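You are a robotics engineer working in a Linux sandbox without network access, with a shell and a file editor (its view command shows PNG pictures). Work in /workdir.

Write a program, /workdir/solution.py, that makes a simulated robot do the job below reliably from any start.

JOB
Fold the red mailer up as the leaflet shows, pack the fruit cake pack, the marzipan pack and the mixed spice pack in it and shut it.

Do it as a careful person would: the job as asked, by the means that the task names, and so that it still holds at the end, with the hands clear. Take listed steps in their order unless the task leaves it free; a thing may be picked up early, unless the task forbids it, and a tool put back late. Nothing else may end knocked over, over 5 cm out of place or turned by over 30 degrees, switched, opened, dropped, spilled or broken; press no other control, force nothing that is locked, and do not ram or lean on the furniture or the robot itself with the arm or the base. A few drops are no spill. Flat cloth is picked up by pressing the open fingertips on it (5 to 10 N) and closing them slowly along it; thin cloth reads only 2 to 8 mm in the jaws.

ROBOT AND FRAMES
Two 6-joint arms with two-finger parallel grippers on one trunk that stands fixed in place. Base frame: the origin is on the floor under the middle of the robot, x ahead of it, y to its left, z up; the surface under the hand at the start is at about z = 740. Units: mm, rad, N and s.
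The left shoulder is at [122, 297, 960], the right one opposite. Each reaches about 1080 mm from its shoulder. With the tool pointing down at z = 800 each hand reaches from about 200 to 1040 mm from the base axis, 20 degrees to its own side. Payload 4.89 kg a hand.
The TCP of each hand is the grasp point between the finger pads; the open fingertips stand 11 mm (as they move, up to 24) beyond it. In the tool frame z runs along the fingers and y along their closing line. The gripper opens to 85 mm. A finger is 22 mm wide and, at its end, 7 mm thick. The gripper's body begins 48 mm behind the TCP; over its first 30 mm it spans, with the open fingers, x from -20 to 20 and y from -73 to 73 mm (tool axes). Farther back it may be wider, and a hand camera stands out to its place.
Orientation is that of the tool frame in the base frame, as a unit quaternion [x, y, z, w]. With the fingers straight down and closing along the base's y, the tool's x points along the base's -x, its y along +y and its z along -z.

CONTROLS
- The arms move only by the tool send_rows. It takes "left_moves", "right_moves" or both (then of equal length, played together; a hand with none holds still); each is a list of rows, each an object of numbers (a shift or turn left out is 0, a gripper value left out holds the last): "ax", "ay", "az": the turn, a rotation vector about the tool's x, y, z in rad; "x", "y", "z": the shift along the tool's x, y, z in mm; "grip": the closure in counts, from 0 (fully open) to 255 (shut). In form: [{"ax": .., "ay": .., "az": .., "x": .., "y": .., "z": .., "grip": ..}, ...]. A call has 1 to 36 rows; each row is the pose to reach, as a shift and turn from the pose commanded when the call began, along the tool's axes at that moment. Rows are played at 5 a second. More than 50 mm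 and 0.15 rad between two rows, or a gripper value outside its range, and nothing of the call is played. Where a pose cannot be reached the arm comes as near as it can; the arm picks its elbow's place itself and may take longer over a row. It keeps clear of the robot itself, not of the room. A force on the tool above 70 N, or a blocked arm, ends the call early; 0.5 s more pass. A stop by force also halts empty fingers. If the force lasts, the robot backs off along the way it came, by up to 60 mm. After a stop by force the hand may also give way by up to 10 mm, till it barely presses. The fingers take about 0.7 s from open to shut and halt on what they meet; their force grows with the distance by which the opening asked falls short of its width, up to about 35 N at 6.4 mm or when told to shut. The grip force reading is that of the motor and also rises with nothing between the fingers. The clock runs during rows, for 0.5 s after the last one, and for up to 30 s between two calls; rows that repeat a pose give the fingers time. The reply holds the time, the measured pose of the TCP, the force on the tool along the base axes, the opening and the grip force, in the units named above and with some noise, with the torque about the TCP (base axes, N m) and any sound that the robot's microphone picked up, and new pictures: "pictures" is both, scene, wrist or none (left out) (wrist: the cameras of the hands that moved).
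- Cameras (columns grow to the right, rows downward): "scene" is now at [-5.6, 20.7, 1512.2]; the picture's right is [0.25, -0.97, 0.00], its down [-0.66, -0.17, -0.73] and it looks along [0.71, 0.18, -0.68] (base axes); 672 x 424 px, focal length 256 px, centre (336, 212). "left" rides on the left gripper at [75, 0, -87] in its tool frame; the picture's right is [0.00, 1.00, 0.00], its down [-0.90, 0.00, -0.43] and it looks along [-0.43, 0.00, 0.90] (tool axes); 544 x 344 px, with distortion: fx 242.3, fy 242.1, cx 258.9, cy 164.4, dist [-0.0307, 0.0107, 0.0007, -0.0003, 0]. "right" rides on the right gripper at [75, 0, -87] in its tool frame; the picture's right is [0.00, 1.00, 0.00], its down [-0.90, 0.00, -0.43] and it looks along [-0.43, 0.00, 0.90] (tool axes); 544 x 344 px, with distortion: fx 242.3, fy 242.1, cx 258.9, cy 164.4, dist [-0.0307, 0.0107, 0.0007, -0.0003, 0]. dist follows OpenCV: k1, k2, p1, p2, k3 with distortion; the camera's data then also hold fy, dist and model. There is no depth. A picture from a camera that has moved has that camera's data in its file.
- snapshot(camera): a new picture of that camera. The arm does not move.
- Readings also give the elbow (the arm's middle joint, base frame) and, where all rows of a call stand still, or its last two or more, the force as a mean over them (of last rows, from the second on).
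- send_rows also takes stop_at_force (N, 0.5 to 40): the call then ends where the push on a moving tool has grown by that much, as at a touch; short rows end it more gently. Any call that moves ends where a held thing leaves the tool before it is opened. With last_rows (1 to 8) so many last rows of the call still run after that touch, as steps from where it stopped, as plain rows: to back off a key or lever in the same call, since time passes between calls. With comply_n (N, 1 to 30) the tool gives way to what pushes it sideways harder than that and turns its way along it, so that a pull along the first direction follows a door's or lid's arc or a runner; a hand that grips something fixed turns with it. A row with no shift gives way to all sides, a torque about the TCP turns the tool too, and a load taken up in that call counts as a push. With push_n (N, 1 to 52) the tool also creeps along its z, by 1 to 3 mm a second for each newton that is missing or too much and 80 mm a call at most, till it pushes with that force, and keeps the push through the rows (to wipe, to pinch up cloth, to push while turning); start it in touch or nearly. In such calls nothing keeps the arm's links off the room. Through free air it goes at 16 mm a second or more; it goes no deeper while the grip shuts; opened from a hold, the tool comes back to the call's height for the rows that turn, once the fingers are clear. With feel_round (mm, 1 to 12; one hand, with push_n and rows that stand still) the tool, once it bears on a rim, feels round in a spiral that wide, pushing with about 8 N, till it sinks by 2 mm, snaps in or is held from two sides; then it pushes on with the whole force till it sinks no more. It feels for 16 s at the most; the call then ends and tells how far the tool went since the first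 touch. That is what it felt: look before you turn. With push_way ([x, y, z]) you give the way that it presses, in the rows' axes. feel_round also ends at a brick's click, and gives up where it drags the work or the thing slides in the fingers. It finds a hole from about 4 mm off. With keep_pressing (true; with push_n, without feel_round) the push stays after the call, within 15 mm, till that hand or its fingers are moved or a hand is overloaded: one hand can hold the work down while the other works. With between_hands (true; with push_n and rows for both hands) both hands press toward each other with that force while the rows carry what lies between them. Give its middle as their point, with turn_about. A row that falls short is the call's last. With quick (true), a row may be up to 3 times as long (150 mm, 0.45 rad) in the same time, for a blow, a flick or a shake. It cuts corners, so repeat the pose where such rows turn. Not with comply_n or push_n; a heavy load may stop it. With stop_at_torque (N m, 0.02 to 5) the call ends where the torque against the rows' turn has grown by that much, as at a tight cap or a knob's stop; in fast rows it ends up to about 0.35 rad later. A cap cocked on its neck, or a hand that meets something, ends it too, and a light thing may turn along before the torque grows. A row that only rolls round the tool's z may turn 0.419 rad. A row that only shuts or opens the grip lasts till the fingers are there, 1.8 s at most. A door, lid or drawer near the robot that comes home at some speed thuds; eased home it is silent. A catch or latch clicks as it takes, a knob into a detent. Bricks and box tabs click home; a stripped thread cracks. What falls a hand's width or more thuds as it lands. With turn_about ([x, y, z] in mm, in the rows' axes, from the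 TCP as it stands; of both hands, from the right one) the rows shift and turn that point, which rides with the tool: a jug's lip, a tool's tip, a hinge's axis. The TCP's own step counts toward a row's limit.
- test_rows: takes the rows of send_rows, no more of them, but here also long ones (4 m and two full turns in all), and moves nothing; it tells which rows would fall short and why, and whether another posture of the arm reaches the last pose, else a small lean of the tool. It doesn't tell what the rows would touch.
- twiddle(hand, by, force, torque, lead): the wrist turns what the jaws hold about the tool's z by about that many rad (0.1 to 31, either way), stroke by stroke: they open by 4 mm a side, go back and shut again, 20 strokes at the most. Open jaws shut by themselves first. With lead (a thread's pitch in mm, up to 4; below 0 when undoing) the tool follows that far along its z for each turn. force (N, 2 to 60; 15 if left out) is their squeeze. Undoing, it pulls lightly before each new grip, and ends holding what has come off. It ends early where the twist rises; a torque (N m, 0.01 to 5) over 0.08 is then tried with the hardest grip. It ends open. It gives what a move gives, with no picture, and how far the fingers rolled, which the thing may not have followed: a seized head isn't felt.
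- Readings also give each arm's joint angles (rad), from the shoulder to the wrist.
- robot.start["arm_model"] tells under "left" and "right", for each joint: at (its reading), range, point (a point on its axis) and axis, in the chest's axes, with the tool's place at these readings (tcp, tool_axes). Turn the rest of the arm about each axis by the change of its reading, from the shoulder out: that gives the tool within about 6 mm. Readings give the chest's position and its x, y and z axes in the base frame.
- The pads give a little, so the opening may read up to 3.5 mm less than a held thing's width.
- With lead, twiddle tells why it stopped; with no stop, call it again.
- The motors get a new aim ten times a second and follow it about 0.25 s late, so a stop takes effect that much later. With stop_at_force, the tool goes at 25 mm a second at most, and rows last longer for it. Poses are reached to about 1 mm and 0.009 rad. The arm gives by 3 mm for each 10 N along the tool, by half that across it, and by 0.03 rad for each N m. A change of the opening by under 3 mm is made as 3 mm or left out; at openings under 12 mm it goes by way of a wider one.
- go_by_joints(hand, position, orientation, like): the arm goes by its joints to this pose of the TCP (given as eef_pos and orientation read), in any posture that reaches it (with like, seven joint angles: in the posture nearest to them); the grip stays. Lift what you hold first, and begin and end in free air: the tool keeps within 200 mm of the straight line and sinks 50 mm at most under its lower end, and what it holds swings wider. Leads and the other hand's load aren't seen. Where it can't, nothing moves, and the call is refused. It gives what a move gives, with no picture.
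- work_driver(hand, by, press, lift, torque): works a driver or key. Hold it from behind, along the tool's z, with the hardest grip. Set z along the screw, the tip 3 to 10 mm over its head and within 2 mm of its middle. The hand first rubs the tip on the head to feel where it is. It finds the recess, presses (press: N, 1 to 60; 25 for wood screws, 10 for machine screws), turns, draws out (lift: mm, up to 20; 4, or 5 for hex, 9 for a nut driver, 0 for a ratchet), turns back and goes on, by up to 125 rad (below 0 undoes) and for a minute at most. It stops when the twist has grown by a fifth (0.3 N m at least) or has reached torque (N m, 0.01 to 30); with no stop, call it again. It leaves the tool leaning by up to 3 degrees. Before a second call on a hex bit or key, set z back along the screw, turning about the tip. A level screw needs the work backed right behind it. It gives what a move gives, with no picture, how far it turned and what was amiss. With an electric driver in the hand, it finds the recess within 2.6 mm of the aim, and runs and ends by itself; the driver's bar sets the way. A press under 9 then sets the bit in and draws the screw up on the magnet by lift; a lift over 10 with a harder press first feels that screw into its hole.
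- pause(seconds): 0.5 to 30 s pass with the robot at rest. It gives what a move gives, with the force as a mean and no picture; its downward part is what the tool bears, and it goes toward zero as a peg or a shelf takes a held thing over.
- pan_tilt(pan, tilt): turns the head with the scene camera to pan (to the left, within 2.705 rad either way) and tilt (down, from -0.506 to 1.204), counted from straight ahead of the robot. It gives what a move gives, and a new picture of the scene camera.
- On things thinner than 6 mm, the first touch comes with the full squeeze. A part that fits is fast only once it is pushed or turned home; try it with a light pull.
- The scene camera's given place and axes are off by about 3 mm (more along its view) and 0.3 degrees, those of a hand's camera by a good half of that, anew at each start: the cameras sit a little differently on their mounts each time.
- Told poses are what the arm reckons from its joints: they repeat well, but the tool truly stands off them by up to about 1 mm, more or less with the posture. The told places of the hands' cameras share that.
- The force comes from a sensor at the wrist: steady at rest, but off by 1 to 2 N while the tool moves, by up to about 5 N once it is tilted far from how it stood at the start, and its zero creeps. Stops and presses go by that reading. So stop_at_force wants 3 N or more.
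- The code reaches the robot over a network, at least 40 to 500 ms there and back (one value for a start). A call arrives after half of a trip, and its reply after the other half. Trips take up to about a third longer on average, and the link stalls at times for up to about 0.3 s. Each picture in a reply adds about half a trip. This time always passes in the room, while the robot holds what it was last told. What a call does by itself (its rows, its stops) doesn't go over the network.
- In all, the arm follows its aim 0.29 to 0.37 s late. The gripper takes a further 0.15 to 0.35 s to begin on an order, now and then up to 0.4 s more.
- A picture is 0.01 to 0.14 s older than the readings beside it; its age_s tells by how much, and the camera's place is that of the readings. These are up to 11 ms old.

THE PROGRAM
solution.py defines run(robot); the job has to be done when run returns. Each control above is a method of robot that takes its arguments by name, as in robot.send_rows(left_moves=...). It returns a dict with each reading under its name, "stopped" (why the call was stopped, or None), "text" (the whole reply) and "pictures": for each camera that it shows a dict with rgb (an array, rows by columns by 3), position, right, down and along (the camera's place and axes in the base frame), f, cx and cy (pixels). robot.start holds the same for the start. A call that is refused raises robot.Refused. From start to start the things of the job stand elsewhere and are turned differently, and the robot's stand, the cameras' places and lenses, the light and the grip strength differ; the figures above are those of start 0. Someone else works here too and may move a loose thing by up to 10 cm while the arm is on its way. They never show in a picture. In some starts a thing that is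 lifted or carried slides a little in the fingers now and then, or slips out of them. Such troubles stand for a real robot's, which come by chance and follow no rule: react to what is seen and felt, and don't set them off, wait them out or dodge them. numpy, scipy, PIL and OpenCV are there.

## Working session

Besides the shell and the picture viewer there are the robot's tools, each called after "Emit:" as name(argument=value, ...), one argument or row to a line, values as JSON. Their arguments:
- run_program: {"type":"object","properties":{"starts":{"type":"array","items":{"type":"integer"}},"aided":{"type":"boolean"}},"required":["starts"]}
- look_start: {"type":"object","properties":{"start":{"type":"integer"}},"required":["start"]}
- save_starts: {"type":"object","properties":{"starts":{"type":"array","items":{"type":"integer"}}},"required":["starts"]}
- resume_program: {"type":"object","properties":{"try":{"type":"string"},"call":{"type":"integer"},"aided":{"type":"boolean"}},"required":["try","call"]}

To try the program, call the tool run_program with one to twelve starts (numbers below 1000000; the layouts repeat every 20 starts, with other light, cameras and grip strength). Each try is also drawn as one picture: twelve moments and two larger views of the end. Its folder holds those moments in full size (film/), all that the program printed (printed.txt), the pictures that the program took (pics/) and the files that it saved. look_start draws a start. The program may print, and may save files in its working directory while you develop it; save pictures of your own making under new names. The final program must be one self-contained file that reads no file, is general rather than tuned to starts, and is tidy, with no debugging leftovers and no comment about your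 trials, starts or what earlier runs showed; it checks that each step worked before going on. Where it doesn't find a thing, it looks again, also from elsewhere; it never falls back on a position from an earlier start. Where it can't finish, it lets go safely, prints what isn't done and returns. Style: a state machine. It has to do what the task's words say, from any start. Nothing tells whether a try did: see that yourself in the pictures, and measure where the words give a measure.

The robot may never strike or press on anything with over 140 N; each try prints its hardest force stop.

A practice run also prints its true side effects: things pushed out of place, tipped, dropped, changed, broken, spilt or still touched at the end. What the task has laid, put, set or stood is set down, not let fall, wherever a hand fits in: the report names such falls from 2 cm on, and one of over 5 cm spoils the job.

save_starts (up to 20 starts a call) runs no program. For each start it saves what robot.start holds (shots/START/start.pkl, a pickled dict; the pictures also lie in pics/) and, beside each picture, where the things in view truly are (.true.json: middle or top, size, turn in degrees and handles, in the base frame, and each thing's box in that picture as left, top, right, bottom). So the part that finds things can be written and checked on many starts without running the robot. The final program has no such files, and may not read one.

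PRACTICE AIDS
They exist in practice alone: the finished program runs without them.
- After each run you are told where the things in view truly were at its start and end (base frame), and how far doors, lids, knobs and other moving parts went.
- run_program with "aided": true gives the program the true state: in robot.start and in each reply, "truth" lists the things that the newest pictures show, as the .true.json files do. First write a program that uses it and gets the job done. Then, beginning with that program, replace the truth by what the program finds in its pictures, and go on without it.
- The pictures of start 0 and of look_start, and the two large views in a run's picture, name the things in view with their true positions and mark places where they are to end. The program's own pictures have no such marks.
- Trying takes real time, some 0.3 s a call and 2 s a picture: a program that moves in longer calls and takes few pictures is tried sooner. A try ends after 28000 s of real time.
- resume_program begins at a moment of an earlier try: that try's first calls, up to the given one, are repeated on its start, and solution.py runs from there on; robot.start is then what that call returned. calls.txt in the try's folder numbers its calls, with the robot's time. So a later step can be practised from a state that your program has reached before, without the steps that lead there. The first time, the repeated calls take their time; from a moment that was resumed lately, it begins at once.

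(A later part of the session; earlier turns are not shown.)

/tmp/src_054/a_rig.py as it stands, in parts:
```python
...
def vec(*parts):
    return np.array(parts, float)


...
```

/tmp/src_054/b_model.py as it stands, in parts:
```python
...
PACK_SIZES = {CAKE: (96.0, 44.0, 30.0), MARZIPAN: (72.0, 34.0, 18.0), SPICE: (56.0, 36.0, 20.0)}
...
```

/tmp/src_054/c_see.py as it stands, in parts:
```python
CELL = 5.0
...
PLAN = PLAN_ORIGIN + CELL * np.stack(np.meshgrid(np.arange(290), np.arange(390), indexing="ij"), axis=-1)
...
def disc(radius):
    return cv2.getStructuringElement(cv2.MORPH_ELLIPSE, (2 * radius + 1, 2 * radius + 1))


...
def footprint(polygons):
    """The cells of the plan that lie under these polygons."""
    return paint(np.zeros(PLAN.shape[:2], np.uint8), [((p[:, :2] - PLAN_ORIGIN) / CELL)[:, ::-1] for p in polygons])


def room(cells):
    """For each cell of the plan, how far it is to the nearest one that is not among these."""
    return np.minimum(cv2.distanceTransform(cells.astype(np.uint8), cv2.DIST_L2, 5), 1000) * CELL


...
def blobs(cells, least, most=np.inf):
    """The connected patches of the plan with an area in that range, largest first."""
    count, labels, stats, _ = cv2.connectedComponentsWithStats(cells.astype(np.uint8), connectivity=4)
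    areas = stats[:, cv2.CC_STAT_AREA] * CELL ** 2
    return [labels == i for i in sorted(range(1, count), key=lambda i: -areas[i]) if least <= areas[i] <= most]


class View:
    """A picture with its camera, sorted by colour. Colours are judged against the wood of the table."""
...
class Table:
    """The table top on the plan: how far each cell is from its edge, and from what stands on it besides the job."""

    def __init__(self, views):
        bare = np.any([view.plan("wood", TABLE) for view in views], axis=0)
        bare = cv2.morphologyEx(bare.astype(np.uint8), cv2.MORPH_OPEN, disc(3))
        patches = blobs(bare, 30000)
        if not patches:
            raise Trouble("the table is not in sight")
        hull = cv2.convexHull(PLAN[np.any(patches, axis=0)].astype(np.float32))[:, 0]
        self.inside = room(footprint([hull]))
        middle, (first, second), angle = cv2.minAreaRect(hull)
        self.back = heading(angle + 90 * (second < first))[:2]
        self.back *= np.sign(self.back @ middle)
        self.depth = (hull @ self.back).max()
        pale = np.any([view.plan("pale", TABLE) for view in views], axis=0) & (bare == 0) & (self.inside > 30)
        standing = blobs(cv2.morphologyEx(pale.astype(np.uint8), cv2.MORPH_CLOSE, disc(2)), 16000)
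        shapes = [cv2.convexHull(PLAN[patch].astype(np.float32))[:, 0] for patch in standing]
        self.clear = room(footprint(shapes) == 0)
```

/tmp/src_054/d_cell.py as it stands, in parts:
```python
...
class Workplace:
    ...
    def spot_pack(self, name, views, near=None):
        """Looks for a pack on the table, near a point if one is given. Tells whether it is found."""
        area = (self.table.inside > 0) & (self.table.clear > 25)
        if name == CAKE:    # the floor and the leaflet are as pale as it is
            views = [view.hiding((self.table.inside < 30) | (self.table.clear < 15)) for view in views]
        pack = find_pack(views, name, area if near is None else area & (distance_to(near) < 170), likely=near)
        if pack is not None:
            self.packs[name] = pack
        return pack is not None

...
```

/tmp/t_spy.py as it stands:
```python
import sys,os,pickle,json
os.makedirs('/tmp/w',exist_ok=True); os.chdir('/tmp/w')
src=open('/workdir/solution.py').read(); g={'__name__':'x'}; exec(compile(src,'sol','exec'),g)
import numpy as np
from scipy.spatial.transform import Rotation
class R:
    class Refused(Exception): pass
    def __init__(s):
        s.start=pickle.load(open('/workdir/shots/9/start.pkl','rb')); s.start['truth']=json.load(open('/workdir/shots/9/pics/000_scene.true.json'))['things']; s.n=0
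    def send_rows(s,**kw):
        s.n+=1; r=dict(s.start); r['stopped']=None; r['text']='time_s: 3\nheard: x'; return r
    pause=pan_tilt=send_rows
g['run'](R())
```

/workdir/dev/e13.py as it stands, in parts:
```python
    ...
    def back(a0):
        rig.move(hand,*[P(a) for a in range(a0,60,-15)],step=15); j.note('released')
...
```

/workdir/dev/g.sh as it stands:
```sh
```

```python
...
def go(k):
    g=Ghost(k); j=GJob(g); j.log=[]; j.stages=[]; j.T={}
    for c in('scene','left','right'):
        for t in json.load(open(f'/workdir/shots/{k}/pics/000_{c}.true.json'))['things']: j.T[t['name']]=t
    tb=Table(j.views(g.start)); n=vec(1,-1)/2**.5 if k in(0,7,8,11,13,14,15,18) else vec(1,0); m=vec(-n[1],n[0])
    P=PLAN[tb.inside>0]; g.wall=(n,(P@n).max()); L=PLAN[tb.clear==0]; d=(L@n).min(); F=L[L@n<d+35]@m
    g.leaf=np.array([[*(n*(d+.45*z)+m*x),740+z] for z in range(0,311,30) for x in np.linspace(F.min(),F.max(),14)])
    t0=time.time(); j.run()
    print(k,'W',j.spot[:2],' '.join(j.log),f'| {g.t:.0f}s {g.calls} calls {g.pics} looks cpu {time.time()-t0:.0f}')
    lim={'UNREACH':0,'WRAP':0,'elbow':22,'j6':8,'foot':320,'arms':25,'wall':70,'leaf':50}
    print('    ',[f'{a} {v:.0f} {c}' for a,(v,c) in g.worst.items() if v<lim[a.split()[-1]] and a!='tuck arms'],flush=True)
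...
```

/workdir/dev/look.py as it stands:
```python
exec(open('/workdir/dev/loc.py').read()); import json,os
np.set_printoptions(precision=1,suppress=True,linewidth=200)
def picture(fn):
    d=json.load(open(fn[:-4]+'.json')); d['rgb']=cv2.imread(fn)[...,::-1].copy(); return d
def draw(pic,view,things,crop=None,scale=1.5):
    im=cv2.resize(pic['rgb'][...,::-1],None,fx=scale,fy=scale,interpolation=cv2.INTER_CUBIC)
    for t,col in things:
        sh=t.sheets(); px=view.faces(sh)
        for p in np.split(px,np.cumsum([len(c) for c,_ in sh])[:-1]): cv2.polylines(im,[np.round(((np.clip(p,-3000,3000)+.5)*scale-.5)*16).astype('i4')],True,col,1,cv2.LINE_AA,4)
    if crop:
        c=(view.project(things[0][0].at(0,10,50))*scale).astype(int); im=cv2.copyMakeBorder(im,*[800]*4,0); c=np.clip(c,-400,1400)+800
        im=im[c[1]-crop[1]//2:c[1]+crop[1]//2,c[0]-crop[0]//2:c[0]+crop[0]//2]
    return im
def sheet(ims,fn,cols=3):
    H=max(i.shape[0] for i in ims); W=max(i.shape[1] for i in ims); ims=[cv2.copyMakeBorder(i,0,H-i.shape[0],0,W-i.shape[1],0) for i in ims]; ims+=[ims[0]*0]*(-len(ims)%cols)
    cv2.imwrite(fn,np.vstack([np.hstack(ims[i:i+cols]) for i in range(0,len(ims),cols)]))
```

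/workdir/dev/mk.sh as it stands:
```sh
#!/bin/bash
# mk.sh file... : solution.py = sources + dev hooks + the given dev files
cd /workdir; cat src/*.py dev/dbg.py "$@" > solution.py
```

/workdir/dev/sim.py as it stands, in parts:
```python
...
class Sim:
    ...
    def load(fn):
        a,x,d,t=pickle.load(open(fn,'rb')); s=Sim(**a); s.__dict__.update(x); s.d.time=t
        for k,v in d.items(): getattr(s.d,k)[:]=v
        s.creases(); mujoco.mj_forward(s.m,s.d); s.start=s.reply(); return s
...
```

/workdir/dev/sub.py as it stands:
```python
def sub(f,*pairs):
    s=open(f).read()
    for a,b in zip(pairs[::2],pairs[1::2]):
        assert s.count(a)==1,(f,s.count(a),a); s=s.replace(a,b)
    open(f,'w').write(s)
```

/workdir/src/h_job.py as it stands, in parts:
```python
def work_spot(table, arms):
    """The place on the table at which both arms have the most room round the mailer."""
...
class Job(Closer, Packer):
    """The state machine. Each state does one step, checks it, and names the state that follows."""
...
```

View /workdir/m.png

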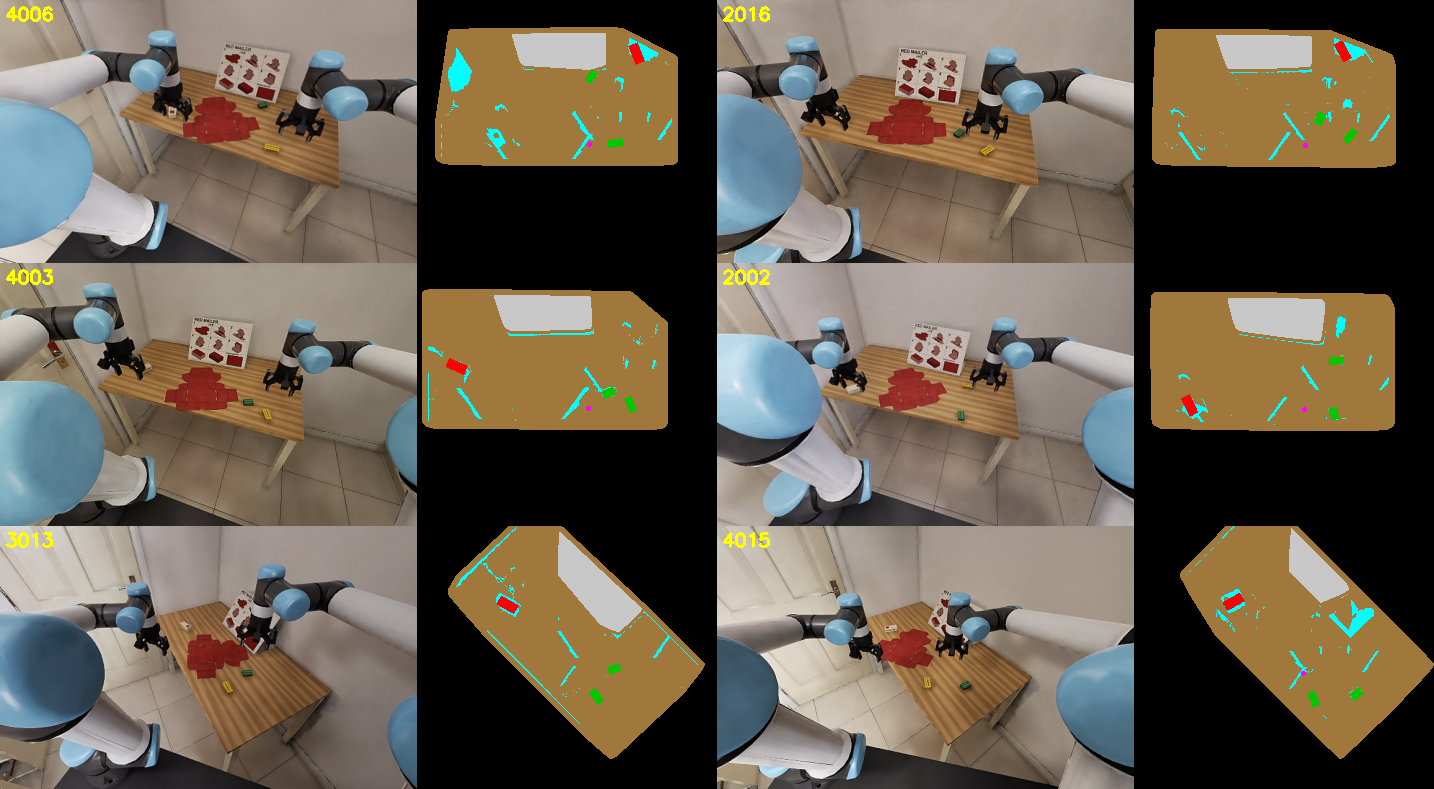

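```bash
cd /workdir; cat > dev/v12.py <<'E'
exec(open('/workdir/dev/rr.py').read())
from multiprocessing import Pool
def one(d):
    k=int(d.split('start')[1]); st=pickle.load(open(f'/workdir/shots/{k%20}/start.pkl','rb')); T={}
    for s in (k%20,k%20+1000):
      for c in('scene','left','right'):
        for t in json.load(open(f'/workdir/shots/{s}/pics/000_{c}.true.json'))['things']: T[t['name']]=t
    class R: start=st
    j=Job(R); fs=sorted(glob.glob(d+'/pics/*.png')); V=[View(picture(f)) for f in fs[:6]]; out=f'{k%20:2} {k:2} '
    n=vec(1,-1)/2**.5 if k%20 in(0,7,8,11,13,14,15,18) else vec(1,0); s=vec(-n[1],n[0])
    for views in (V[:3],V):
        j.table=tb=Table(views); W=work_spot(tb,j.rig.arm); L=PLAN[tb.clear==0]; P=PLAN[tb.inside>0]
        out+=f"| {(P@n).min():.0f} {tb.depth:.0f} leaf {(L@n).min():.0f} {(L@s).min():.0f} {(L@s).max():.0f} W {W[0]:.0f} {W[1]:.0f} "
    j.packs={}
    out+='/'.join(str(round(np.linalg.norm(j.packs[name].foot[:2]-T[name]['centre'][:2]))) if j.spot_pack(name,V) else '-' for name in PACK_SIZES)
    return out
if __name__=='__main__':
    cv2.setNumThreads(1); ds=[d for a in sys.argv[1:] for d in glob.glob(f'/workdir/runs/{a}_*')]
    print('\n'.join(sorted(Pool(2).map(one,ds))))
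E
python3 dev/v12.py 050 054 055
```

```text
 0 20 | 191 876 leaf 672 523 1085 W 650 175 | -757 1353 leaf -580 191 1308 W 570 -135 2/1/1
 0 60 | 194 877 leaf 668 530 1100 W 645 180 | 191 876 leaf 672 534 962 W 645 175 10/1/2
 1  1 | 590 1285 leaf 1080 125 615 W 695 130 | 560 1290 leaf 1080 125 615 W 675 150 3/3/4
 1 41 | 565 1255 leaf 1060 130 550 W 675 150 | 415 1266 leaf 465 -355 645 W 815 135 1/1/2
 2  2 | 580 1270 leaf 1035 35 520 W 685 140 | 510 1275 leaf 1035 35 520 W 675 150 5/2/2
 2 42 | 580 1274 leaf 1035 35 515 W 685 140 | 510 1275 leaf 1040 35 515 W 675 150 2/3/3
 3 23 | 585 1274 leaf 1080 120 605 W 690 135 | 585 1285 leaf 1080 15 605 W 690 135 4/6/4
 4  4 | 635 1335 leaf 1070 155 665 W 730 125 | 595 1339 leaf 1075 160 670 W 710 120 3/3/3
 4 44 | 635 1325 leaf 1070 160 610 W 730 125 | 635 1325 leaf 1065 160 660 W 730 125 2/1/2
 5 25 | 635 1335 leaf 1130 185 680 W 730 125 | 635 1340 leaf 1125 185 680 W 730 125 3/2/1
 6  6 | 590 1288 leaf 1075 45 515 W 695 130 | 510 1288 leaf 1090 45 515 W 675 150 5/3/8
 6 46 | 575 1251 leaf 1020 60 475 W 680 145 | 575 1270 leaf 1075 -35 475 W 680 145 4/2/3
 7 27 | 191 874 leaf 665 541 1110 W 645 170 | 191 875 leaf 665 541 986 W 650 175 2/1/1
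 7 67 | 187 877 leaf 658 544 1114 W 650 170 | 187 877 leaf 668 544 983 W 650 170 1/0/1
 8  8 | 198 876 leaf 654 615 1209 W 640 185 | 198 880 leaf 654 615 1071 W 640 185 1/1/2
 8 28 | 194 880 leaf 654 619 1216 W 640 180 | 191 880 leaf 658 619 1075 W 640 180 1/2/2
 9 29 | 580 1270 leaf 1075 45 570 W 685 140 | 560 1280 leaf 1080 90 565 W 675 150 2/3/4
10 10 | 585 1279 leaf 1075 205 705 W 690 135 | 580 1281 leaf 1075 205 705 W 690 135 2/2/1
10 50 | 580 1260 leaf 1065 205 685 W 685 140 | 575 1275 leaf 1075 205 690 W 680 145 3/2/2
11 11 | 194 872 leaf 661 651 1241 W 655 165 | 194 884 leaf 675 651 1103 W 660 165 3/1/3
11 31 | 194 879 leaf 658 626 1223 W 650 170 | 194 876 leaf 661 640 1096 W 650 170 1/0/1
12 32 | 580 1260 leaf 1065 135 610 W 685 140 | 575 1275 leaf 1065 130 615 W 680 145 2/3/4
13 13 | 148 825 leaf 629 615 1206 W 620 200 | 148 825 leaf 626 615 1068 W 620 200 6/2/2
13 33 | 141 829 leaf 615 615 1195 W 615 205 | 141 820 leaf 615 615 1061 W 615 205 3/2/2
14 54 | 194 877 leaf 675 537 1103 W 650 170 | 194 877 leaf 679 537 969 W 650 170 1/0/1
15 15 | 202 877 leaf 686 552 1124 W 660 165 | 202 877 leaf 689 562 990 W 660 165 1/1/1
15 35 | 194 870 leaf 675 552 1114 W 655 170 | 194 870 leaf 682 552 990 W 655 170 1/1/1
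16 56 | 585 1285 leaf 1080 120 600 W 690 135 | 395 1285 leaf 445 -460 670 W 820 140 1/3/2
17 17 | 580 1285 leaf 1080 85 570 W 685 140 | 540 1285 leaf 1080 85 565 W 675 150 4/5/4
17 57 | 585 1280 leaf 1080 25 565 W 690 135 | 585 1280 leaf 1080 85 565 W 690 135 4/4/4
18 18 | 187 875 leaf 672 537 1107 W 655 170 | 187 877 leaf 675 537 962 W 655 165 4/1/0
18 58 | 198 877 leaf 675 527 1124 W 655 170 | 198 884 leaf 682 544 965 W 660 165 3/1/2
19 19 | 580 1265 leaf 1055 140 600 W 685 140 | 575 1280 leaf 1055 140 615 W 680 145 2/2/2
19 59 | 580 1275 leaf 1050 135 630 W 685 140 | 490 1276 leaf 525 -155 630 W 825 135 2/1/1
```

```bash
cd /workdir; python3 - <<'E'
import sys; sys.path.insert(0,'dev')
from sub import sub
sub('src/c_see.py',
'''    """The table top on the plan: how far each cell is from its edge, and from what stands on it besides the job."""''',
'''    """The table top on the plan: how far each cell is from its edge, and from the leaflet that stands on it."""''',
'''        standing = blobs(cv2.morphologyEx(pale.astype(np.uint8), cv2.MORPH_CLOSE, disc(2)), 16000)
        shapes = [cv2.convexHull(PLAN[patch].astype(np.float32))[:, 0] for patch in standing]
        self.clear = room(footprint(shapes) == 0)''',
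'''        self.clear = room(footprint(self.leaflet(cv2.morphologyEx(pale.astype(np.uint8), cv2.MORPH_CLOSE, disc(2)))) == 0)

    def front(self, patch):
        """How far back the near edge of a patch runs, leaving aside what juts out from it."""
        depth, across = PLAN[patch] @ self.back, np.round(PLAN[patch] @ (self.back[::-1] * (1, -1)) / CELL)
        return np.percentile([depth[across == strip].min() for strip in np.unique(across)], 30)

    def leaflet(self, pale):
        """The outline, if there is one, of the largest pale patch and of those in line with it."""
        pieces = blobs(pale, 5000)
        if not blobs(pale, 12000):
            return []
        line = self.front(pieces[0])
        cells = np.any([piece for piece in pieces if abs(self.front(piece) - line) < 30], axis=0)
        return [cv2.convexHull(PLAN[cells & (PLAN @ self.back > line - 20)].astype(np.float32))[:, 0]]''')
sub('src/d_cell.py',
'''        area = (self.table.inside > 0) & (self.table.clear > 25)
''','''        area = (self.table.inside > 0) & (self.table.clear > 0)
''')
E
python3 dev/v10.py | cut -c1-150;  python3 dev/v12.py 050 054 055 | awk '{print $1,$2,$7,$8,$9,$11,$12}' | paste - - - 
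```

```text
0 q0.97 e5 b0 near 187..194 leaf 668..675 516..530 1082..1100 W 645..650 175..180 3/2/2 6/1/4 17/2/2 7/2/3 5/2/2
1 q0.97 e6 b0 near 570..590 leaf 1055..1080 80..135 605..625 W 675..695 130..150 4/3/4 3/2/1 7/0/2 3/3/2 4/3/4
2 q0.97 e4 b1 near 575..585 leaf 1025..1040 35..45 475..530 W 680..695 130..145 6/2/2 3/3/3 30/6/3 3/5/3 1/2/2
3 q0.97 e3 b0 near 575..590 leaf 1065..1085 115..125 595..615 W 680..695 130..145 40/1/2 2/2/2 4/1/3 ?/1/1 53/1/1
4 q0.98 e4 b1 near 630..635 leaf 1075..1085 150..160 665..675 W 725..730 120..125 3/0/1 2/1/1 6/3/4 4/4/1 3/2/3
5 q0.97 e4 b0 near 620..635 leaf 1110..1140 185..190 670..690 W 720..730 120..125 4/4/3 5/1/1 2/1/1 3/4/2 3/1/1
6 q0.96 e3 b1 near 575..590 leaf 1060..1080 -220..60 475..535 W 680..695 130..145 4/3/10 1/3/8 4/2/7 4/3/7 817/2/7
7 q0.97 e3 b1 near 184..194 leaf 658..672 537..541 1107..1128 W 645..650 165..175 3/2/2 3/2/1 4/0/1 4/3/0 2/3/2
8 q0.97 e5 b0 near 194..198 leaf 647..654 612..622 1209..1223 W 635..640 185..185 3/2/1 5/2/2 0/1/0 3/1/0 10/2/4
9 q0.98 e4 b0 near 580..590 leaf 1070..1085 65..95 570..580 W 685..695 130..140 2/1/4 2/1/1 2/2/3 1/3/3 4/1/2
10 q0.97 e5 b1 near 575..585 leaf 1050..1075 -95..205 695..705 W 680..690 135..145 1/2/1 1/2/1 3/2/1 1/4/4 3/2/2
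11 q0.98 e3 b1 near 187..194 leaf 658..665 636..651 1220..1241 W 650..655 165..175 3/1/2 1/1/1 2/1/3 0/1/1 2/1/2
12 q0.97 e4 b1 near 575..585 leaf 1055..1075 130..145 615..635 W 680..690 135..145 7/4/3 3/3/3 5/1/3 6/2/3 4/3/7
13 q0.98 e4 b1 near 141..148 leaf 615..629 612..619 1177..1209 W 615..620 195..210 10/2/3 2/1/3 4/2/2 15/1/1 3/3/3
14 q0.97 e4 b1 near 184..191 leaf 672..682 537..544 1107..1138 W 650..660 170..175 5/3/3 1/2/2 4/2/4 3/2/2 2/1/2
15 q0.97 e4 b0 near 191..202 leaf 679..686 552..559 1018..1138 W 650..660 165..170 3/1/1 2/1/1 1/1/2 8/1/4 20/1/3
16 q0.97 e3 b1 near 575..585 leaf 1060..1070 110..125 585..610 W 685..690 135..140 3/1/1 16/1/1 872/3/1 3/5/3 5/3/4
17 q0.98 e2 b0 near 570..585 leaf 1070..1080 -155..85 565..585 W 680..695 130..145 7/5/3 2/5/3 4/3/0 4/2/3 2/4/2
18 q0.97 e6 b0 near 187..198 leaf 672..682 530..537 1082..1110 W 655..655 165..170 17/1/1 4/3/2 5/5/5 7/2/2 0/4/5
19 q0.98 e2 b0 near 580..590 leaf 1045..1060 140..145 600..640 W 685..695 130..140 2/1/3 5/2/3 3/2/1 -/5/5 2/1/1
0 20 672 523 1085 650 175	0 60 668 530 1100 645 180	1 1 1080 125 615 695 130
1 41 1060 130 550 675 150	2 2 1035 35 520 685 140	2 42 1035 35 515 685 140
3 23 1080 120 605 690 135	4 4 1085 155 665 730 125	4 44 1070 160 610 730 125
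5 25 1125 185 905 730 125	6 6 1080 -220 515 695 130	6 46 1070 60 475 680 145
7 27 665 541 1110 645 170	7 67 658 544 1114 650 170	8 8 654 615 1209 640 185
8 28 654 619 1216 640 180	9 29 1075 45 570 685 140	10 10 1075 205 705 690 135
10 50 1065 205 685 685 140	11 11 661 651 1241 655 165	11 31 658 626 1223 650 170
12 32 1065 135 610 685 140	13 13 629 615 1206 620 200	13 33 615 615 1195 615 205
14 54 675 537 1103 650 170	15 15 686 552 1124 660 165	15 35 675 552 1114 655 170
16 56 1080 120 600 690 135	17 17 1080 85 570 685 140	17 57 1080 25 565 690 135
18 18 672 537 1107 655 170	18 58 675 527 1124 655 170	19 19 1055 140 600 685 140
19 59 1050 135 630 685 140		
```

```bash
cd /workdir; sed -n 70,90p dev/ghost.py | cut -c1-260; python3 - <<'E'
import sys; sys.path.insert(0,'dev')
from sub import sub
sub('dev/ghost.py',"if k in(0,7,8","if k%20 in(0,7,8","""    for c in('scene','left','right'):
        for t in json.load(open(f'/workdir/shots/{k}/pics""","""    for kk,c in[(kk,c) for kk in(k%20,k%20+1000,k) for c in('scene','left','right')]:
        for t in json.load(open(f'/workdir/shots/{kk}/pics""")
E
(timeout 570 python3 dev/ghost.py $(seq 1000 1019) $(seq 2000 2019) > g1.txt 2>&1 &  timeout 570 python3 dev/ghost.py $(seq 3000 3019) $(seq 4000 4019) > g2.txt 2>&1; wait); cat g1.txt g2.txt | grep -c '^The mailer';  cat g1.txt g2.txt | grep -i 'stopped\|setback\|error' | cut -c1-200; cat g1.txt g2.txt | grep '^ *\[' | tr -d "[]" | tr ',' '\n' | sed "s/^ *//; s/'//g" | sed -E 's/ -?[0-9]+ / /' | sort | uniq -c
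```

```text
    t0=time.time(); j.run()
    print(k,'W',j.spot[:2],' '.join(j.log),f'| {g.t:.0f}s {g.calls} calls {g.pics} looks cpu {time.time()-t0:.0f}')
    lim={'UNREACH':0,'WRAP':0,'elbow':22,'j6':8,'foot':320,'arms':25,'wall':70,'leaf':50}
    print('    ',[f'{a} {v:.0f} {c}' for a,(v,c) in g.worst.items() if v<lim[a.split()[-1]] and a!='tuck arms'],flush=True)
for k in sys.argv[1:]: go(int(k))
80
     80 arms lid_flaps/swing_wing/fork
      1 left leaf clear_table/park/take
      2 right leaf ears/fold_ear
      2 right leaf lid_flaps/squeeze_wing
     31 right wall lid_flaps/squeeze_wing
```

```bash
cd /workdir; cat g1.txt g2.txt | grep -B1 'leaf' | cut -c1-220; cat g1.txt g2.txt | grep -o 'right wall [0-9]*' | sort -k3 -n | uniq -c | head -3; for d in runs/055_*; do echo "=== $d $(grep -c 'roll_side.*p52' $d/trace.txt) $(grep 'inside' $d/trace.txt | grep -v '^[0-9]' | sed 's/ *inside //; s/(array.*) \[/[/' | awk '{a[$1]=$0} END{for(k in a) printf "%s ", a[k]}')"; grep -n 'fit False\|None' $d/trace.txt | head -3 | cut -c1-120; done
```

```text
2018 W [655. 170.] frui:l180/20>[ 600. -215.]e119 marz:l180/0>[420. -75.]e91 mixe:l0/0>[ 470. -190.]e46 turn308 turn-244 R R R | 923s 311 calls 45 looks cpu 4
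     ['arms 3 lid_flaps/swing_wing/fork', 'right wall 48 lid_flaps/squeeze_wing', 'right leaf 47 lid_flaps/squeeze_wing']
--
3006 W [680. 145.] marz:l180/0>[870. 600.]e260 mixe:l0/32>[820. 715.]e170 drag70 turn223 turn-244 L L L | 913s 307 calls 44 looks cpu 4
     ['arms 4 lid_flaps/swing_wing/fork', 'left leaf 41 clear_table/park/take']
--
3007 W [645. 175.] marz:l180/0>[385. -35.]e63 mixe:r180/0>[ 700. -180.]e203 turn321 turn-244 R R L | 885s 302 calls 43 looks cpu 4
     ['arms 3 lid_flaps/swing_wing/fork', 'right wall 51 lid_flaps/squeeze_wing', 'right leaf 49 ears/fold_ear']
--
3018 W [655. 165.] frui:l180/20>[ 605. -220.]e137 marz:l180/0>[420. -80.]e99 mixe:l0/0>[ 480. -190.]e73 turn308 turn-244 R R R | 922s 311 calls 45 looks cpu 4
     ['arms 3 lid_flaps/swing_wing/fork', 'right wall 46 lid_flaps/squeeze_wing', 'right leaf 48 lid_flaps/squeeze_wing']
--
4007 W [650. 175.] marz:l180/0>[390. -30.]e67 mixe:r180/0>[ 715. -175.]e217 turn321 turn-244 R R L | 885s 302 calls 43 looks cpu 4
     ['arms 3 lid_flaps/swing_wing/fork', 'right wall 51 lid_flaps/squeeze_wing', 'right leaf 49 ears/fold_ear']
      1 right wall 36
      1 right wall 39
      3 right wall 41
=== runs/055_start41 2 cake [-23.  -16.9] marzipan [-15.   30.9] spice [ 65.6 -13.7] 
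362:   slide 0.6 None
392:   slide -0.0 None
416:   slide -1.1 None
=== runs/055_start42 2 cake [-22.8 -15.3] marzipan [-15.4  32. ] spice [ 56.8 -12.5] 
320:   slide -1.8 None
345:   slide -3.5 None
369:   slide -0.3 None
=== runs/055_start44 2 cake [-22.5 -14.5] marzipan [-14.8  34.4] spice [ 61.  -14.3] 
336:   slide -0.6 None
360:   slide 0.9 None
384:   slide 1.4 None
=== runs/055_start46 0 
6:   pack spice None 
9:   pack spice None 
12:   pack spice None 
=== runs/055_start50 2 cake [-24.  -16.6] marzipan [-13.9  33.5] spice [ 59.8 -13.6] 
319:   slide 1.0 None
342:   slide -0.6 None
367:   slide 1.4 None
=== runs/055_start54 2 cake [-23.4 -13.6] marzipan [-13.7  35.8] spice [58.8 -9.4] 
359:   slide -0.8 None
382:   slide 0.8 None
406:   slide 0.0 None
=== runs/055_start56 2 cake [-22.2 -16.2] marzipan [-13.9  33.4] spice [ 56.1 -14.1] 
336:   slide 0.5 None
360:   slide -0.4 None
384:   slide -1.3 None
=== runs/055_start57 2 cake [-22.5 -17.9] marzipan [-13.3  34.5] spice [58.5 -9.4] 
326:   slide -0.7 None
350:   slide -1.6 None
374:   slide 0.2 None
=== runs/055_start58 3 cake [-26.9 -13.9] marzipan [-14.6  32.5] spice [ 57.6 -11.4] 
336:   slide -0.8 None
360:   slide -2.8 None
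383:   slide 0.0 None
=== runs/055_start59 2 cake [-22.2 -16.2] marzipan [-12.4  32. ] spice [ 56.2 -12.4] 
248:   pack marzipan None 
272:   pack marzipan None 
304:   slide 1.5 None
=== runs/055_start60 4 cake [-23.  -13.9] marzipan [-14.5  34.3] spice [60.6 -8. ] 
384:   slide 0.1 None
407:   slide -1.8 None
430:   slide 0.0 None
=== runs/055_start67 3 cake [-22.2 -15.9] marzipan [-15.   33.7] spice [ 55.9 -14.9] 
320:   slide -0.3 None
344:   slide -0.2 None
368:   slide 1.1 None
```

```bash
cd /workdir; for s in 54 57 60 58 41; do echo "== $s"; grep -B2 -A8 '^!!' runs/055_start$s/trace.txt | grep -v 'fit True\|withdraw/release\|^==\|^--\|observe/look' | cut -c1-130; done | head -90
```

```text
== 54
245 766s stow/take R6 w36/5.0 z6    
246 768s stow/take R3 w34 z42    ['row 3 (right hand): held thing left tool']
!! pack Setback('stopped in row 3 (right hand): the held thing left the tool; the commanded pose is now the measured one')
   pack cake (array([384.7, -53.2]), -55) 
   pack marzipan (array([ 461.8, -154.6]), -55) 
   pack spice (array([ 618.8, -201.7]), -49) 
255 794s stow/take R3 w35/1.8 z41    
256 795s stow/convey R19 pics w34 z41    ['row 1 (right hand): held thing left tool']
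!! pack Setback('stopped in row 1 (right hand): the held thing left the tool; the commanded pose is now the measured one')
   pack cake (array([384.1, -51.9]), -55) 
   pack marzipan (array([ 461.5, -154.4]), -55) 
   pack spice (array([ 622. , -197.6]), -49) 
== 57
234 801s stow/take L3 w36/5.8 z40    
235 805s stow/convey L22 pics w34 z43    ['row 12 (left hand): held thing left tool']
!! pack Setback('stopped in row 12 (left hand): the held thing left the tool; the commanded pose is now the measured one')
   pack cake (array([734.2, 663.1]), 76) 
   pack marzipan (array([ 844.4, -138. ]), 20) 
   pack spice (array([673.1, 358.4]), 10) 
== 60
7 25s park/take L3 w42 z47    
8 26s park/convey L29 w42 z46    ['row 1 (left hand): held thing left tool']
!! clear_table Setback('stopped in row 1 (left hand): the held thing left the tool; the commanded pose is now the measured one')
   pack cake (array([1066.1,  600.4]), 13) 
   pack marzipan (array([594.9,  87.6]), 29) 
   pack spice (array([807.8,  29.9]), 44) 
267 870s stow/take R3 w36 z41    
268 871s stow/convey R20 pics w34 z42    ['row 1 (right hand): held thing left tool']
!! pack Setback('stopped in row 1 (right hand): the held thing left the tool; the commanded pose is now the measured one')
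   pack cake (array([ 616.1, -206.3]), -48) 
   pack marzipan (array([ 430.4, -116.7]), -56) 
   pack spice (array([ 486.9, -230.8]), -57) 
== 58
15 56s park/take L3 w60 z37    
16 58s park/take L4 w60 z13    ['row 4 (left hand): force on tool changed by as much as was asked']
!! clear_table Setback('the fingers met the marzipan pack')
   pack cake (array([ 610.1, -210.4]), -48) 
   pack marzipan (array([607.1, -18.5]), 127) 
   pack spice (array([759.4,  43.6]), -62) 
== 41
6 26s park/take L6 w31 z5    
7 29s park/take L4 w60 z5    
!! clear_table Setback('the marzipan pack is not in the fingers')
   pack cake (array([761.5, 666.2]), -43) 
   pack marzipan (array([673.6, -10.3]), -41) 
   pack spice (array([888.1,  16.1]), -15) 
```

```bash
cd /workdir
bash dev/mk.sh; python3 /tmp/t_spy.py 2>&1 | tail -1
```

```text
calls 55 time 0.0
```

Emit:
run_program(
  starts=[66,63,65,68,69,71,72,73,75,86,93,80],
  aided=false,
)

```text
start 66: the program ran to its end; ended at 948 s after 299 calls; force stops 0; side effects: none; picture: runs/060_start66/film.png
truly, at the start (base frame, mm): red mailer middle [747.0, 296.0, 741.0], turned -58.0 degrees; fruit cake pack middle [741.0, 609.0, 755.0], turned 31.0 degrees; red mailer inside top [751.0, 298.0, 743.0], turned -58.0 degrees; marzipan pack middle [695.0, 4.0, 749.0], turned -84.0 degrees; mixed spice pack middle [1021.0, 125.0, 750.0], turned 134.0 degrees; red mailer left front ear middle [612.0, 349.0, 741.0], turned to -0.0 degrees (shut 90.0, open 0.0); red mailer left inner wall middle [649.0, 455.0, 741.0], turned to 0.0 degrees (shut 90.0, open 0.0); red mailer left wall top middle [666.0, 428.0, 741.0], turned to 0.0 degrees (shut 90.0, open 0.0); red mailer left outer wall middle [683.0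, 400.0, 741.0], turned to -0.0 degrees (shut 90.0, open 0.0); red mailer front wall middle [673.0, 250.0, 741.0], turned to 0.0 degrees (shut 90.0, open 0.0); red mailer right front ear middle [735.0, 152.0, 741.0], turned to -0.0 degrees (shut 90.0, open 0.0); red mailer left back ear middle [760.0, 441.0, 741.0], turned to 0.0 degrees (shut 90.0, open 0.0)
truly, at the end (base frame, mm): red mailer left wall top middle [682.0, 226.0, 799.0], turned to 91.1 degrees (shut 90.0, open 0.0); red mailer right wall top middle [720.0, 49.0, 800.0], turned to 88.3 degrees (shut 90.0, open 0.0); red mailer left outer wall middle [682.0, 229.0, 771.0], turned to 89.5 degrees (shut 90.0, open 0.0); red mailer left lid wing middle [684.0, 218.0, 776.0], turned to 88.9 degrees (shut 90.0, open 0.0); red mailer right outer wall middle [720.0, 46.0, 771.0], turned to 89.5 degrees (shut 90.0, open 0.0); red mailer right lid wing middle [718.0, 57.0, 776.0], turned to 90.4 degrees (shut 90.0, open 0.0); red mailer left inner wall middle [683.0, 222.0, 771.0], turned to 88.2 degrees (shut 90.0, open 0.0); red mailer right inner wall middle [719.0, 53.0, 771.0], turned to 91.0 degrees (shut 90.0, open 0.0); red mailer lid middle [702.0, 137.0, 797.0], turned to 91.5 degrees (shut 90.0, open 0.0); red mailer back wall middle [758.0, 149.0, 771.0], turned to 90.8 degrees (shut 90.0, open 0.0); red mailer front wall middle [643.0, 125.0, 770.0], turned to 89.3 degrees (shut 90.0, open 0.0)
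truly, parts that move: red mailer left front ear turns from 90 (shut) to 0 (open) degrees: -0 at the start, -28.1 to 161 on the way, 89.5 at the end; red mailer left inner wall turns from 90 (shut) to 0 (open) degrees: 0 at the start, 0 to 129.4 on the way, 88.2 at the end; red mailer left wall top turns from 90 (shut) to 0 (open) degrees: 0 at the start, 0 to 93.2 on the way, 91.1 at the end; red mailer left outer wall turns from 90 (shut) to 0 (open) degrees: -0 at the start, -0 to 95.6 on the way, 89.5 at the end; red mailer front wall turns from 90 (shut) to 0 (open) degrees: 0 at the start, 0 to 147.1 on the way, 89.3 at the end; red mailer right front ear turns from 90 (shut) to 0 (open) degrees: -0 at the start, -28.1 to 157.7 on the way, 89.5 at the end; red mailer left back ear turns from 90 (shut) to 0 (open) degrees: 0 at the start, -13.3 to 161.4 on the way, 89.5 at the end; red mailer right inner wall turns from 90 (shut) to 0 (open) degrees: 0 at the start, 0 to 133.3 on the way, 91 at the end
The mailer is folded, packed and shut.
calls 299 time 948.0

start 63: the program ran to its end; ended at 924 s after 302 calls; force stops 0; side effects: none; picture: runs/060_start63/film.png
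truly, at the start (base frame, mm): red mailer middle [741.0, 312.0, 741.0], turned -70.0 degrees; fruit cake pack middle [850.0, 771.0, 755.0], turned -26.0 degrees; red mailer inside top [745.0, 313.0, 743.0], turned -70.0 degrees; marzipan pack middle [705.0, -71.0, 749.0], turned -158.0 degrees; mixed spice pack middle [764.0, 38.0, 750.0], turned -70.0 degrees; red mailer left front ear middle [620.0, 391.0, 741.0], turned to -0.0 degrees (shut 90.0, open 0.0); red mailer left inner wall middle [678.0, 487.0, 741.0], turned to 0.0 degrees (shut 90.0, open 0.0); red mailer left wall top middle [688.0, 457.0, 741.0], turned to 0.0 degrees (shut 90.0, open 0.0); red mailer left outer wall middle [699.0, 427.0, 741.0], turned to -0.0 degrees (shut 90.0, open 0.0); red mailer front wall middle [659.0, 282.0, 741.0], turned to 0.0 degrees (shut 90.0, open 0.0); red mailer left back ear middle [783.0, 450.0, 741.0], turned to 0.0 degrees (shut 90.0, open 0.0); red mailer right front ear middle [699.0, 173.0, 741.0], turned to -0.0 degrees (shut 90.0, open 0.0); red mailer right inner wall middle [805.0, 136.0, 741.0], turned to 0.0 degrees (shut 90.0, open 0.0)
truly, at the end (base frame, mm): red mailer right wall top middle [697.0, 54.0, 799.0], turned to 92.3 degrees (shut 90.0, open 0.0); red mailer left wall top middle [664.0, 231.0, 800.0], turned to 85.9 degrees (shut 90.0, open 0.0); red mailer right outer wall middle [697.0, 51.0, 771.0], turned to 89.5 degrees (shut 90.0, open 0.0); red mailer right lid wing middle [696.0, 62.0, 776.0], turned to 90.1 degrees (shut 90.0, open 0.0); red mailer left outer wall middle [663.0, 234.0, 771.0], turned to 89.5 degrees (shut 90.0, open 0.0); red mailer left lid wing middle [665.0, 224.0, 776.0], turned to 89.0 degrees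 (shut 90.0, open 0.0); red mailer right inner wall middle [696.0, 58.0, 771.0], turned to 87.0 degrees (shut 90.0, open 0.0); red mailer left inner wall middle [664.0, 227.0, 771.0], turned to 93.4 degrees (shut 90.0, open 0.0); red mailer lid middle [681.0, 143.0, 797.0], turned to 91.5 degrees (shut 90.0, open 0.0); red mailer back wall middle [738.0, 153.0, 771.0], turned to 90.9 degrees (shut 90.0, open 0.0); red mailer front wall middle [622.0, 132.0, 770.0], turned to 89.5 degrees (shut 90.0, open 0.0)
truly, parts that move: red mailer left front ear turns from 90 (shut) to 0 (open) degrees: -0 at the start, -30.9 to 160.2 on the way, 89.5 at the end; red mailer left inner wall turns from 90 (shut) to 0 (open) degrees: 0 at the start, 0 to 129.5 on the way, 93.4 at the end; red mailer left wall top turns from 90 (shut) to 0 (open) degrees: 0 at the start, 0 to 87.7 on the way, 85.9 at the end; red mailer left outer wall turns from 90 (shut) to 0 (open) degrees: -0 at the start, -0.1 to 96.6 on the way, 89.5 at the end; red mailer front wall turns from 90 (shut) to 0 (open) degrees: 0 at the start, 0 to 147.7 on the way, 89.5 at the end; red mailer left back ear turns from 90 (shut) to 0 (open) degrees: 0 at the start, -12.2 to 158.6 on the way, 89.5 at the end; red mailer right front ear turns from 90 (shut) to 0 (open) degrees: -0 at the start, -30.9 to 157.8 on the way, 89.5 at the end; red mailer right inner wall turns from 90 (shut) to 0 (open) degrees: 0 at the start, 0 to 133.1 on the way, 87 at the end
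The mailer is folded, packed and shut.
calls 302 time 923.9

start 65: the program ran to its end; ended at 942 s after 305 calls; force stops 0; side effects: none; picture: runs/060_start65/film.png
truly, at the start (base frame, mm): red mailer middle [778.0, 294.0, 741.0], turned -119.0 degrees; fruit cake pack middle [725.0, 669.0, 755.0], turned -52.0 degrees; red mailer inside top [782.0, 292.0, 743.0], turned -119.0 degrees; marzipan pack middle [819.0, 70.0, 749.0], turned 72.0 degrees; mixed spice pack middle [782.0, -7.0, 750.0], turned 173.0 degrees; red mailer front wall middle [702.0, 337.0, 741.0], turned to 0.0 degrees (shut 90.0, open 0.0); red mailer right inner wall middle [688.0, 131.0, 741.0], turned to 0.0 degrees (shut 90.0, open 0.0); red mailer left front ear middle [759.0, 438.0, 741.0], turned to -0.0 degrees (shut 90.0, open 0.0); red mailer right wall top middle [703.0, 159.0, 741.0], turned to 0.0 degrees (shut 90.0, open 0.0); red mailer right front ear middle [646.0, 235.0, 741.0], turned to -0.0 degrees (shut 90.0, open 0.0); red mailer right outer wall middle [719.0, 187.0, 741.0], turned to -0.0 degrees (shut 90.0, open 0.0); red mailer left outer wall middle [838.0, 401.0, 741.0], turned to -0.0 degrees (shut 90.0, open 0.0); red mailer right back ear middle [798.0, 151.0, 741.0], turned to 0.0 degrees (shut 90.0, open 0.0); red mailer left wall top middle [853.0, 430.0, 741.0], turned to 0.0 degrees (shut 90.0, open 0.0); red mailer left inner wall middle [869.0, 458.0, 741.0], turned to 0.0 degrees (shut 90.0, open 0.0); red mailer right lid wing middle [882.0, 119.0, 741.0], turned to 0.0 degrees (shut 90.0, open 0.0)
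truly, at the end (base frame, mm): red mailer left wall top middle [726.0, 212.0, 799.0], turned to 92.0 degrees (shut 90.0, open 0.0); red mailer right wall top middle [757.0, 35.0, 800.0], turned to 88.7 degrees (shut 90.0, open 0.0); red mailer left outer wall middle [726.0, 216.0, 771.0], turned to 89.5 degrees (shut 90.0, open 0.0); red mailer left lid wing middle [728.0, 205.0, 776.0], turned to 89.1 degrees (shut 90.0, open 0.0); red mailer left inner wall middle [727.0, 209.0, 771.0], turned to 87.3 degrees (shut 90.0, open 0.0); red mailer right outer wall middle [757.0, 31.0, 771.0], turned to 89.5 degrees (shut 90.0, open 0.0); red mailer right lid wing middle [756.0, 42.0, 776.0], turned to 88.9 degrees (shut 90.0, open 0.0); red mailer right inner wall middle [756.0, 38.0, 771.0], turned to 90.6 degrees (shut 90.0, open 0.0); red mailer lid middle [742.0, 124.0, 797.0], turned to 91.4 degrees (shut 90.0, open 0.0); red mailer front wall middle [683.0, 113.0, 770.0], turned to 89.3 degrees (shut 90.0, open 0.0); red mailer back wall middle [799.0, 133.0, 771.0], turned to 90.9 degrees (shut 90.0, open 0.0)
truly, parts that move: red mailer front wall turns from 90 (shut) to 0 (open) degrees: 0 at the start, 0 to 149.5 on the way, 89.3 at the end; red mailer right inner wall turns from 90 (shut) to 0 (open) degrees: 0 at the start, 0 to 130 on the way, 90.6 at the end; red mailer left front ear turns from 90 (shut) to 0 (open) degrees: -0 at the start, -38.3 to 161.8 on the way, 89.5 at the end; red mailer right wall top turns from 90 (shut) to 0 (open) degrees: 0 at the start, 0 to 90.7 on the way, 88.7 at the end; red mailer right front ear turns from 90 (shut) to 0 (open) degrees: -0 at the start, -38.3 to 155.4 on the way, 89.5 at the end; red mailer right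 outer wall turns from 90 (shut) to 0 (open) degrees: -0 at the start, -0.1 to 95.4 on the way, 89.5 at the end; red mailer left outer wall turns from 90 (shut) to 0 (open) degrees: -0 at the start, -0 to 98.9 on the way, 89.5 at the end; red mailer right back ear turns from 90 (shut) to 0 (open) degrees: 0 at the start, -7.9 to 157.8 on the way, 89.5 at the end
Setback in making room round the mailer: the mixed spice pack is not in the fingers
The mailer is folded, packed and shut.
calls 305 time 941.2

start 68: the program ran to its end; ended at 1046 s after 324 calls; force stops 0; side effects: none; picture: runs/060_start68/film.png
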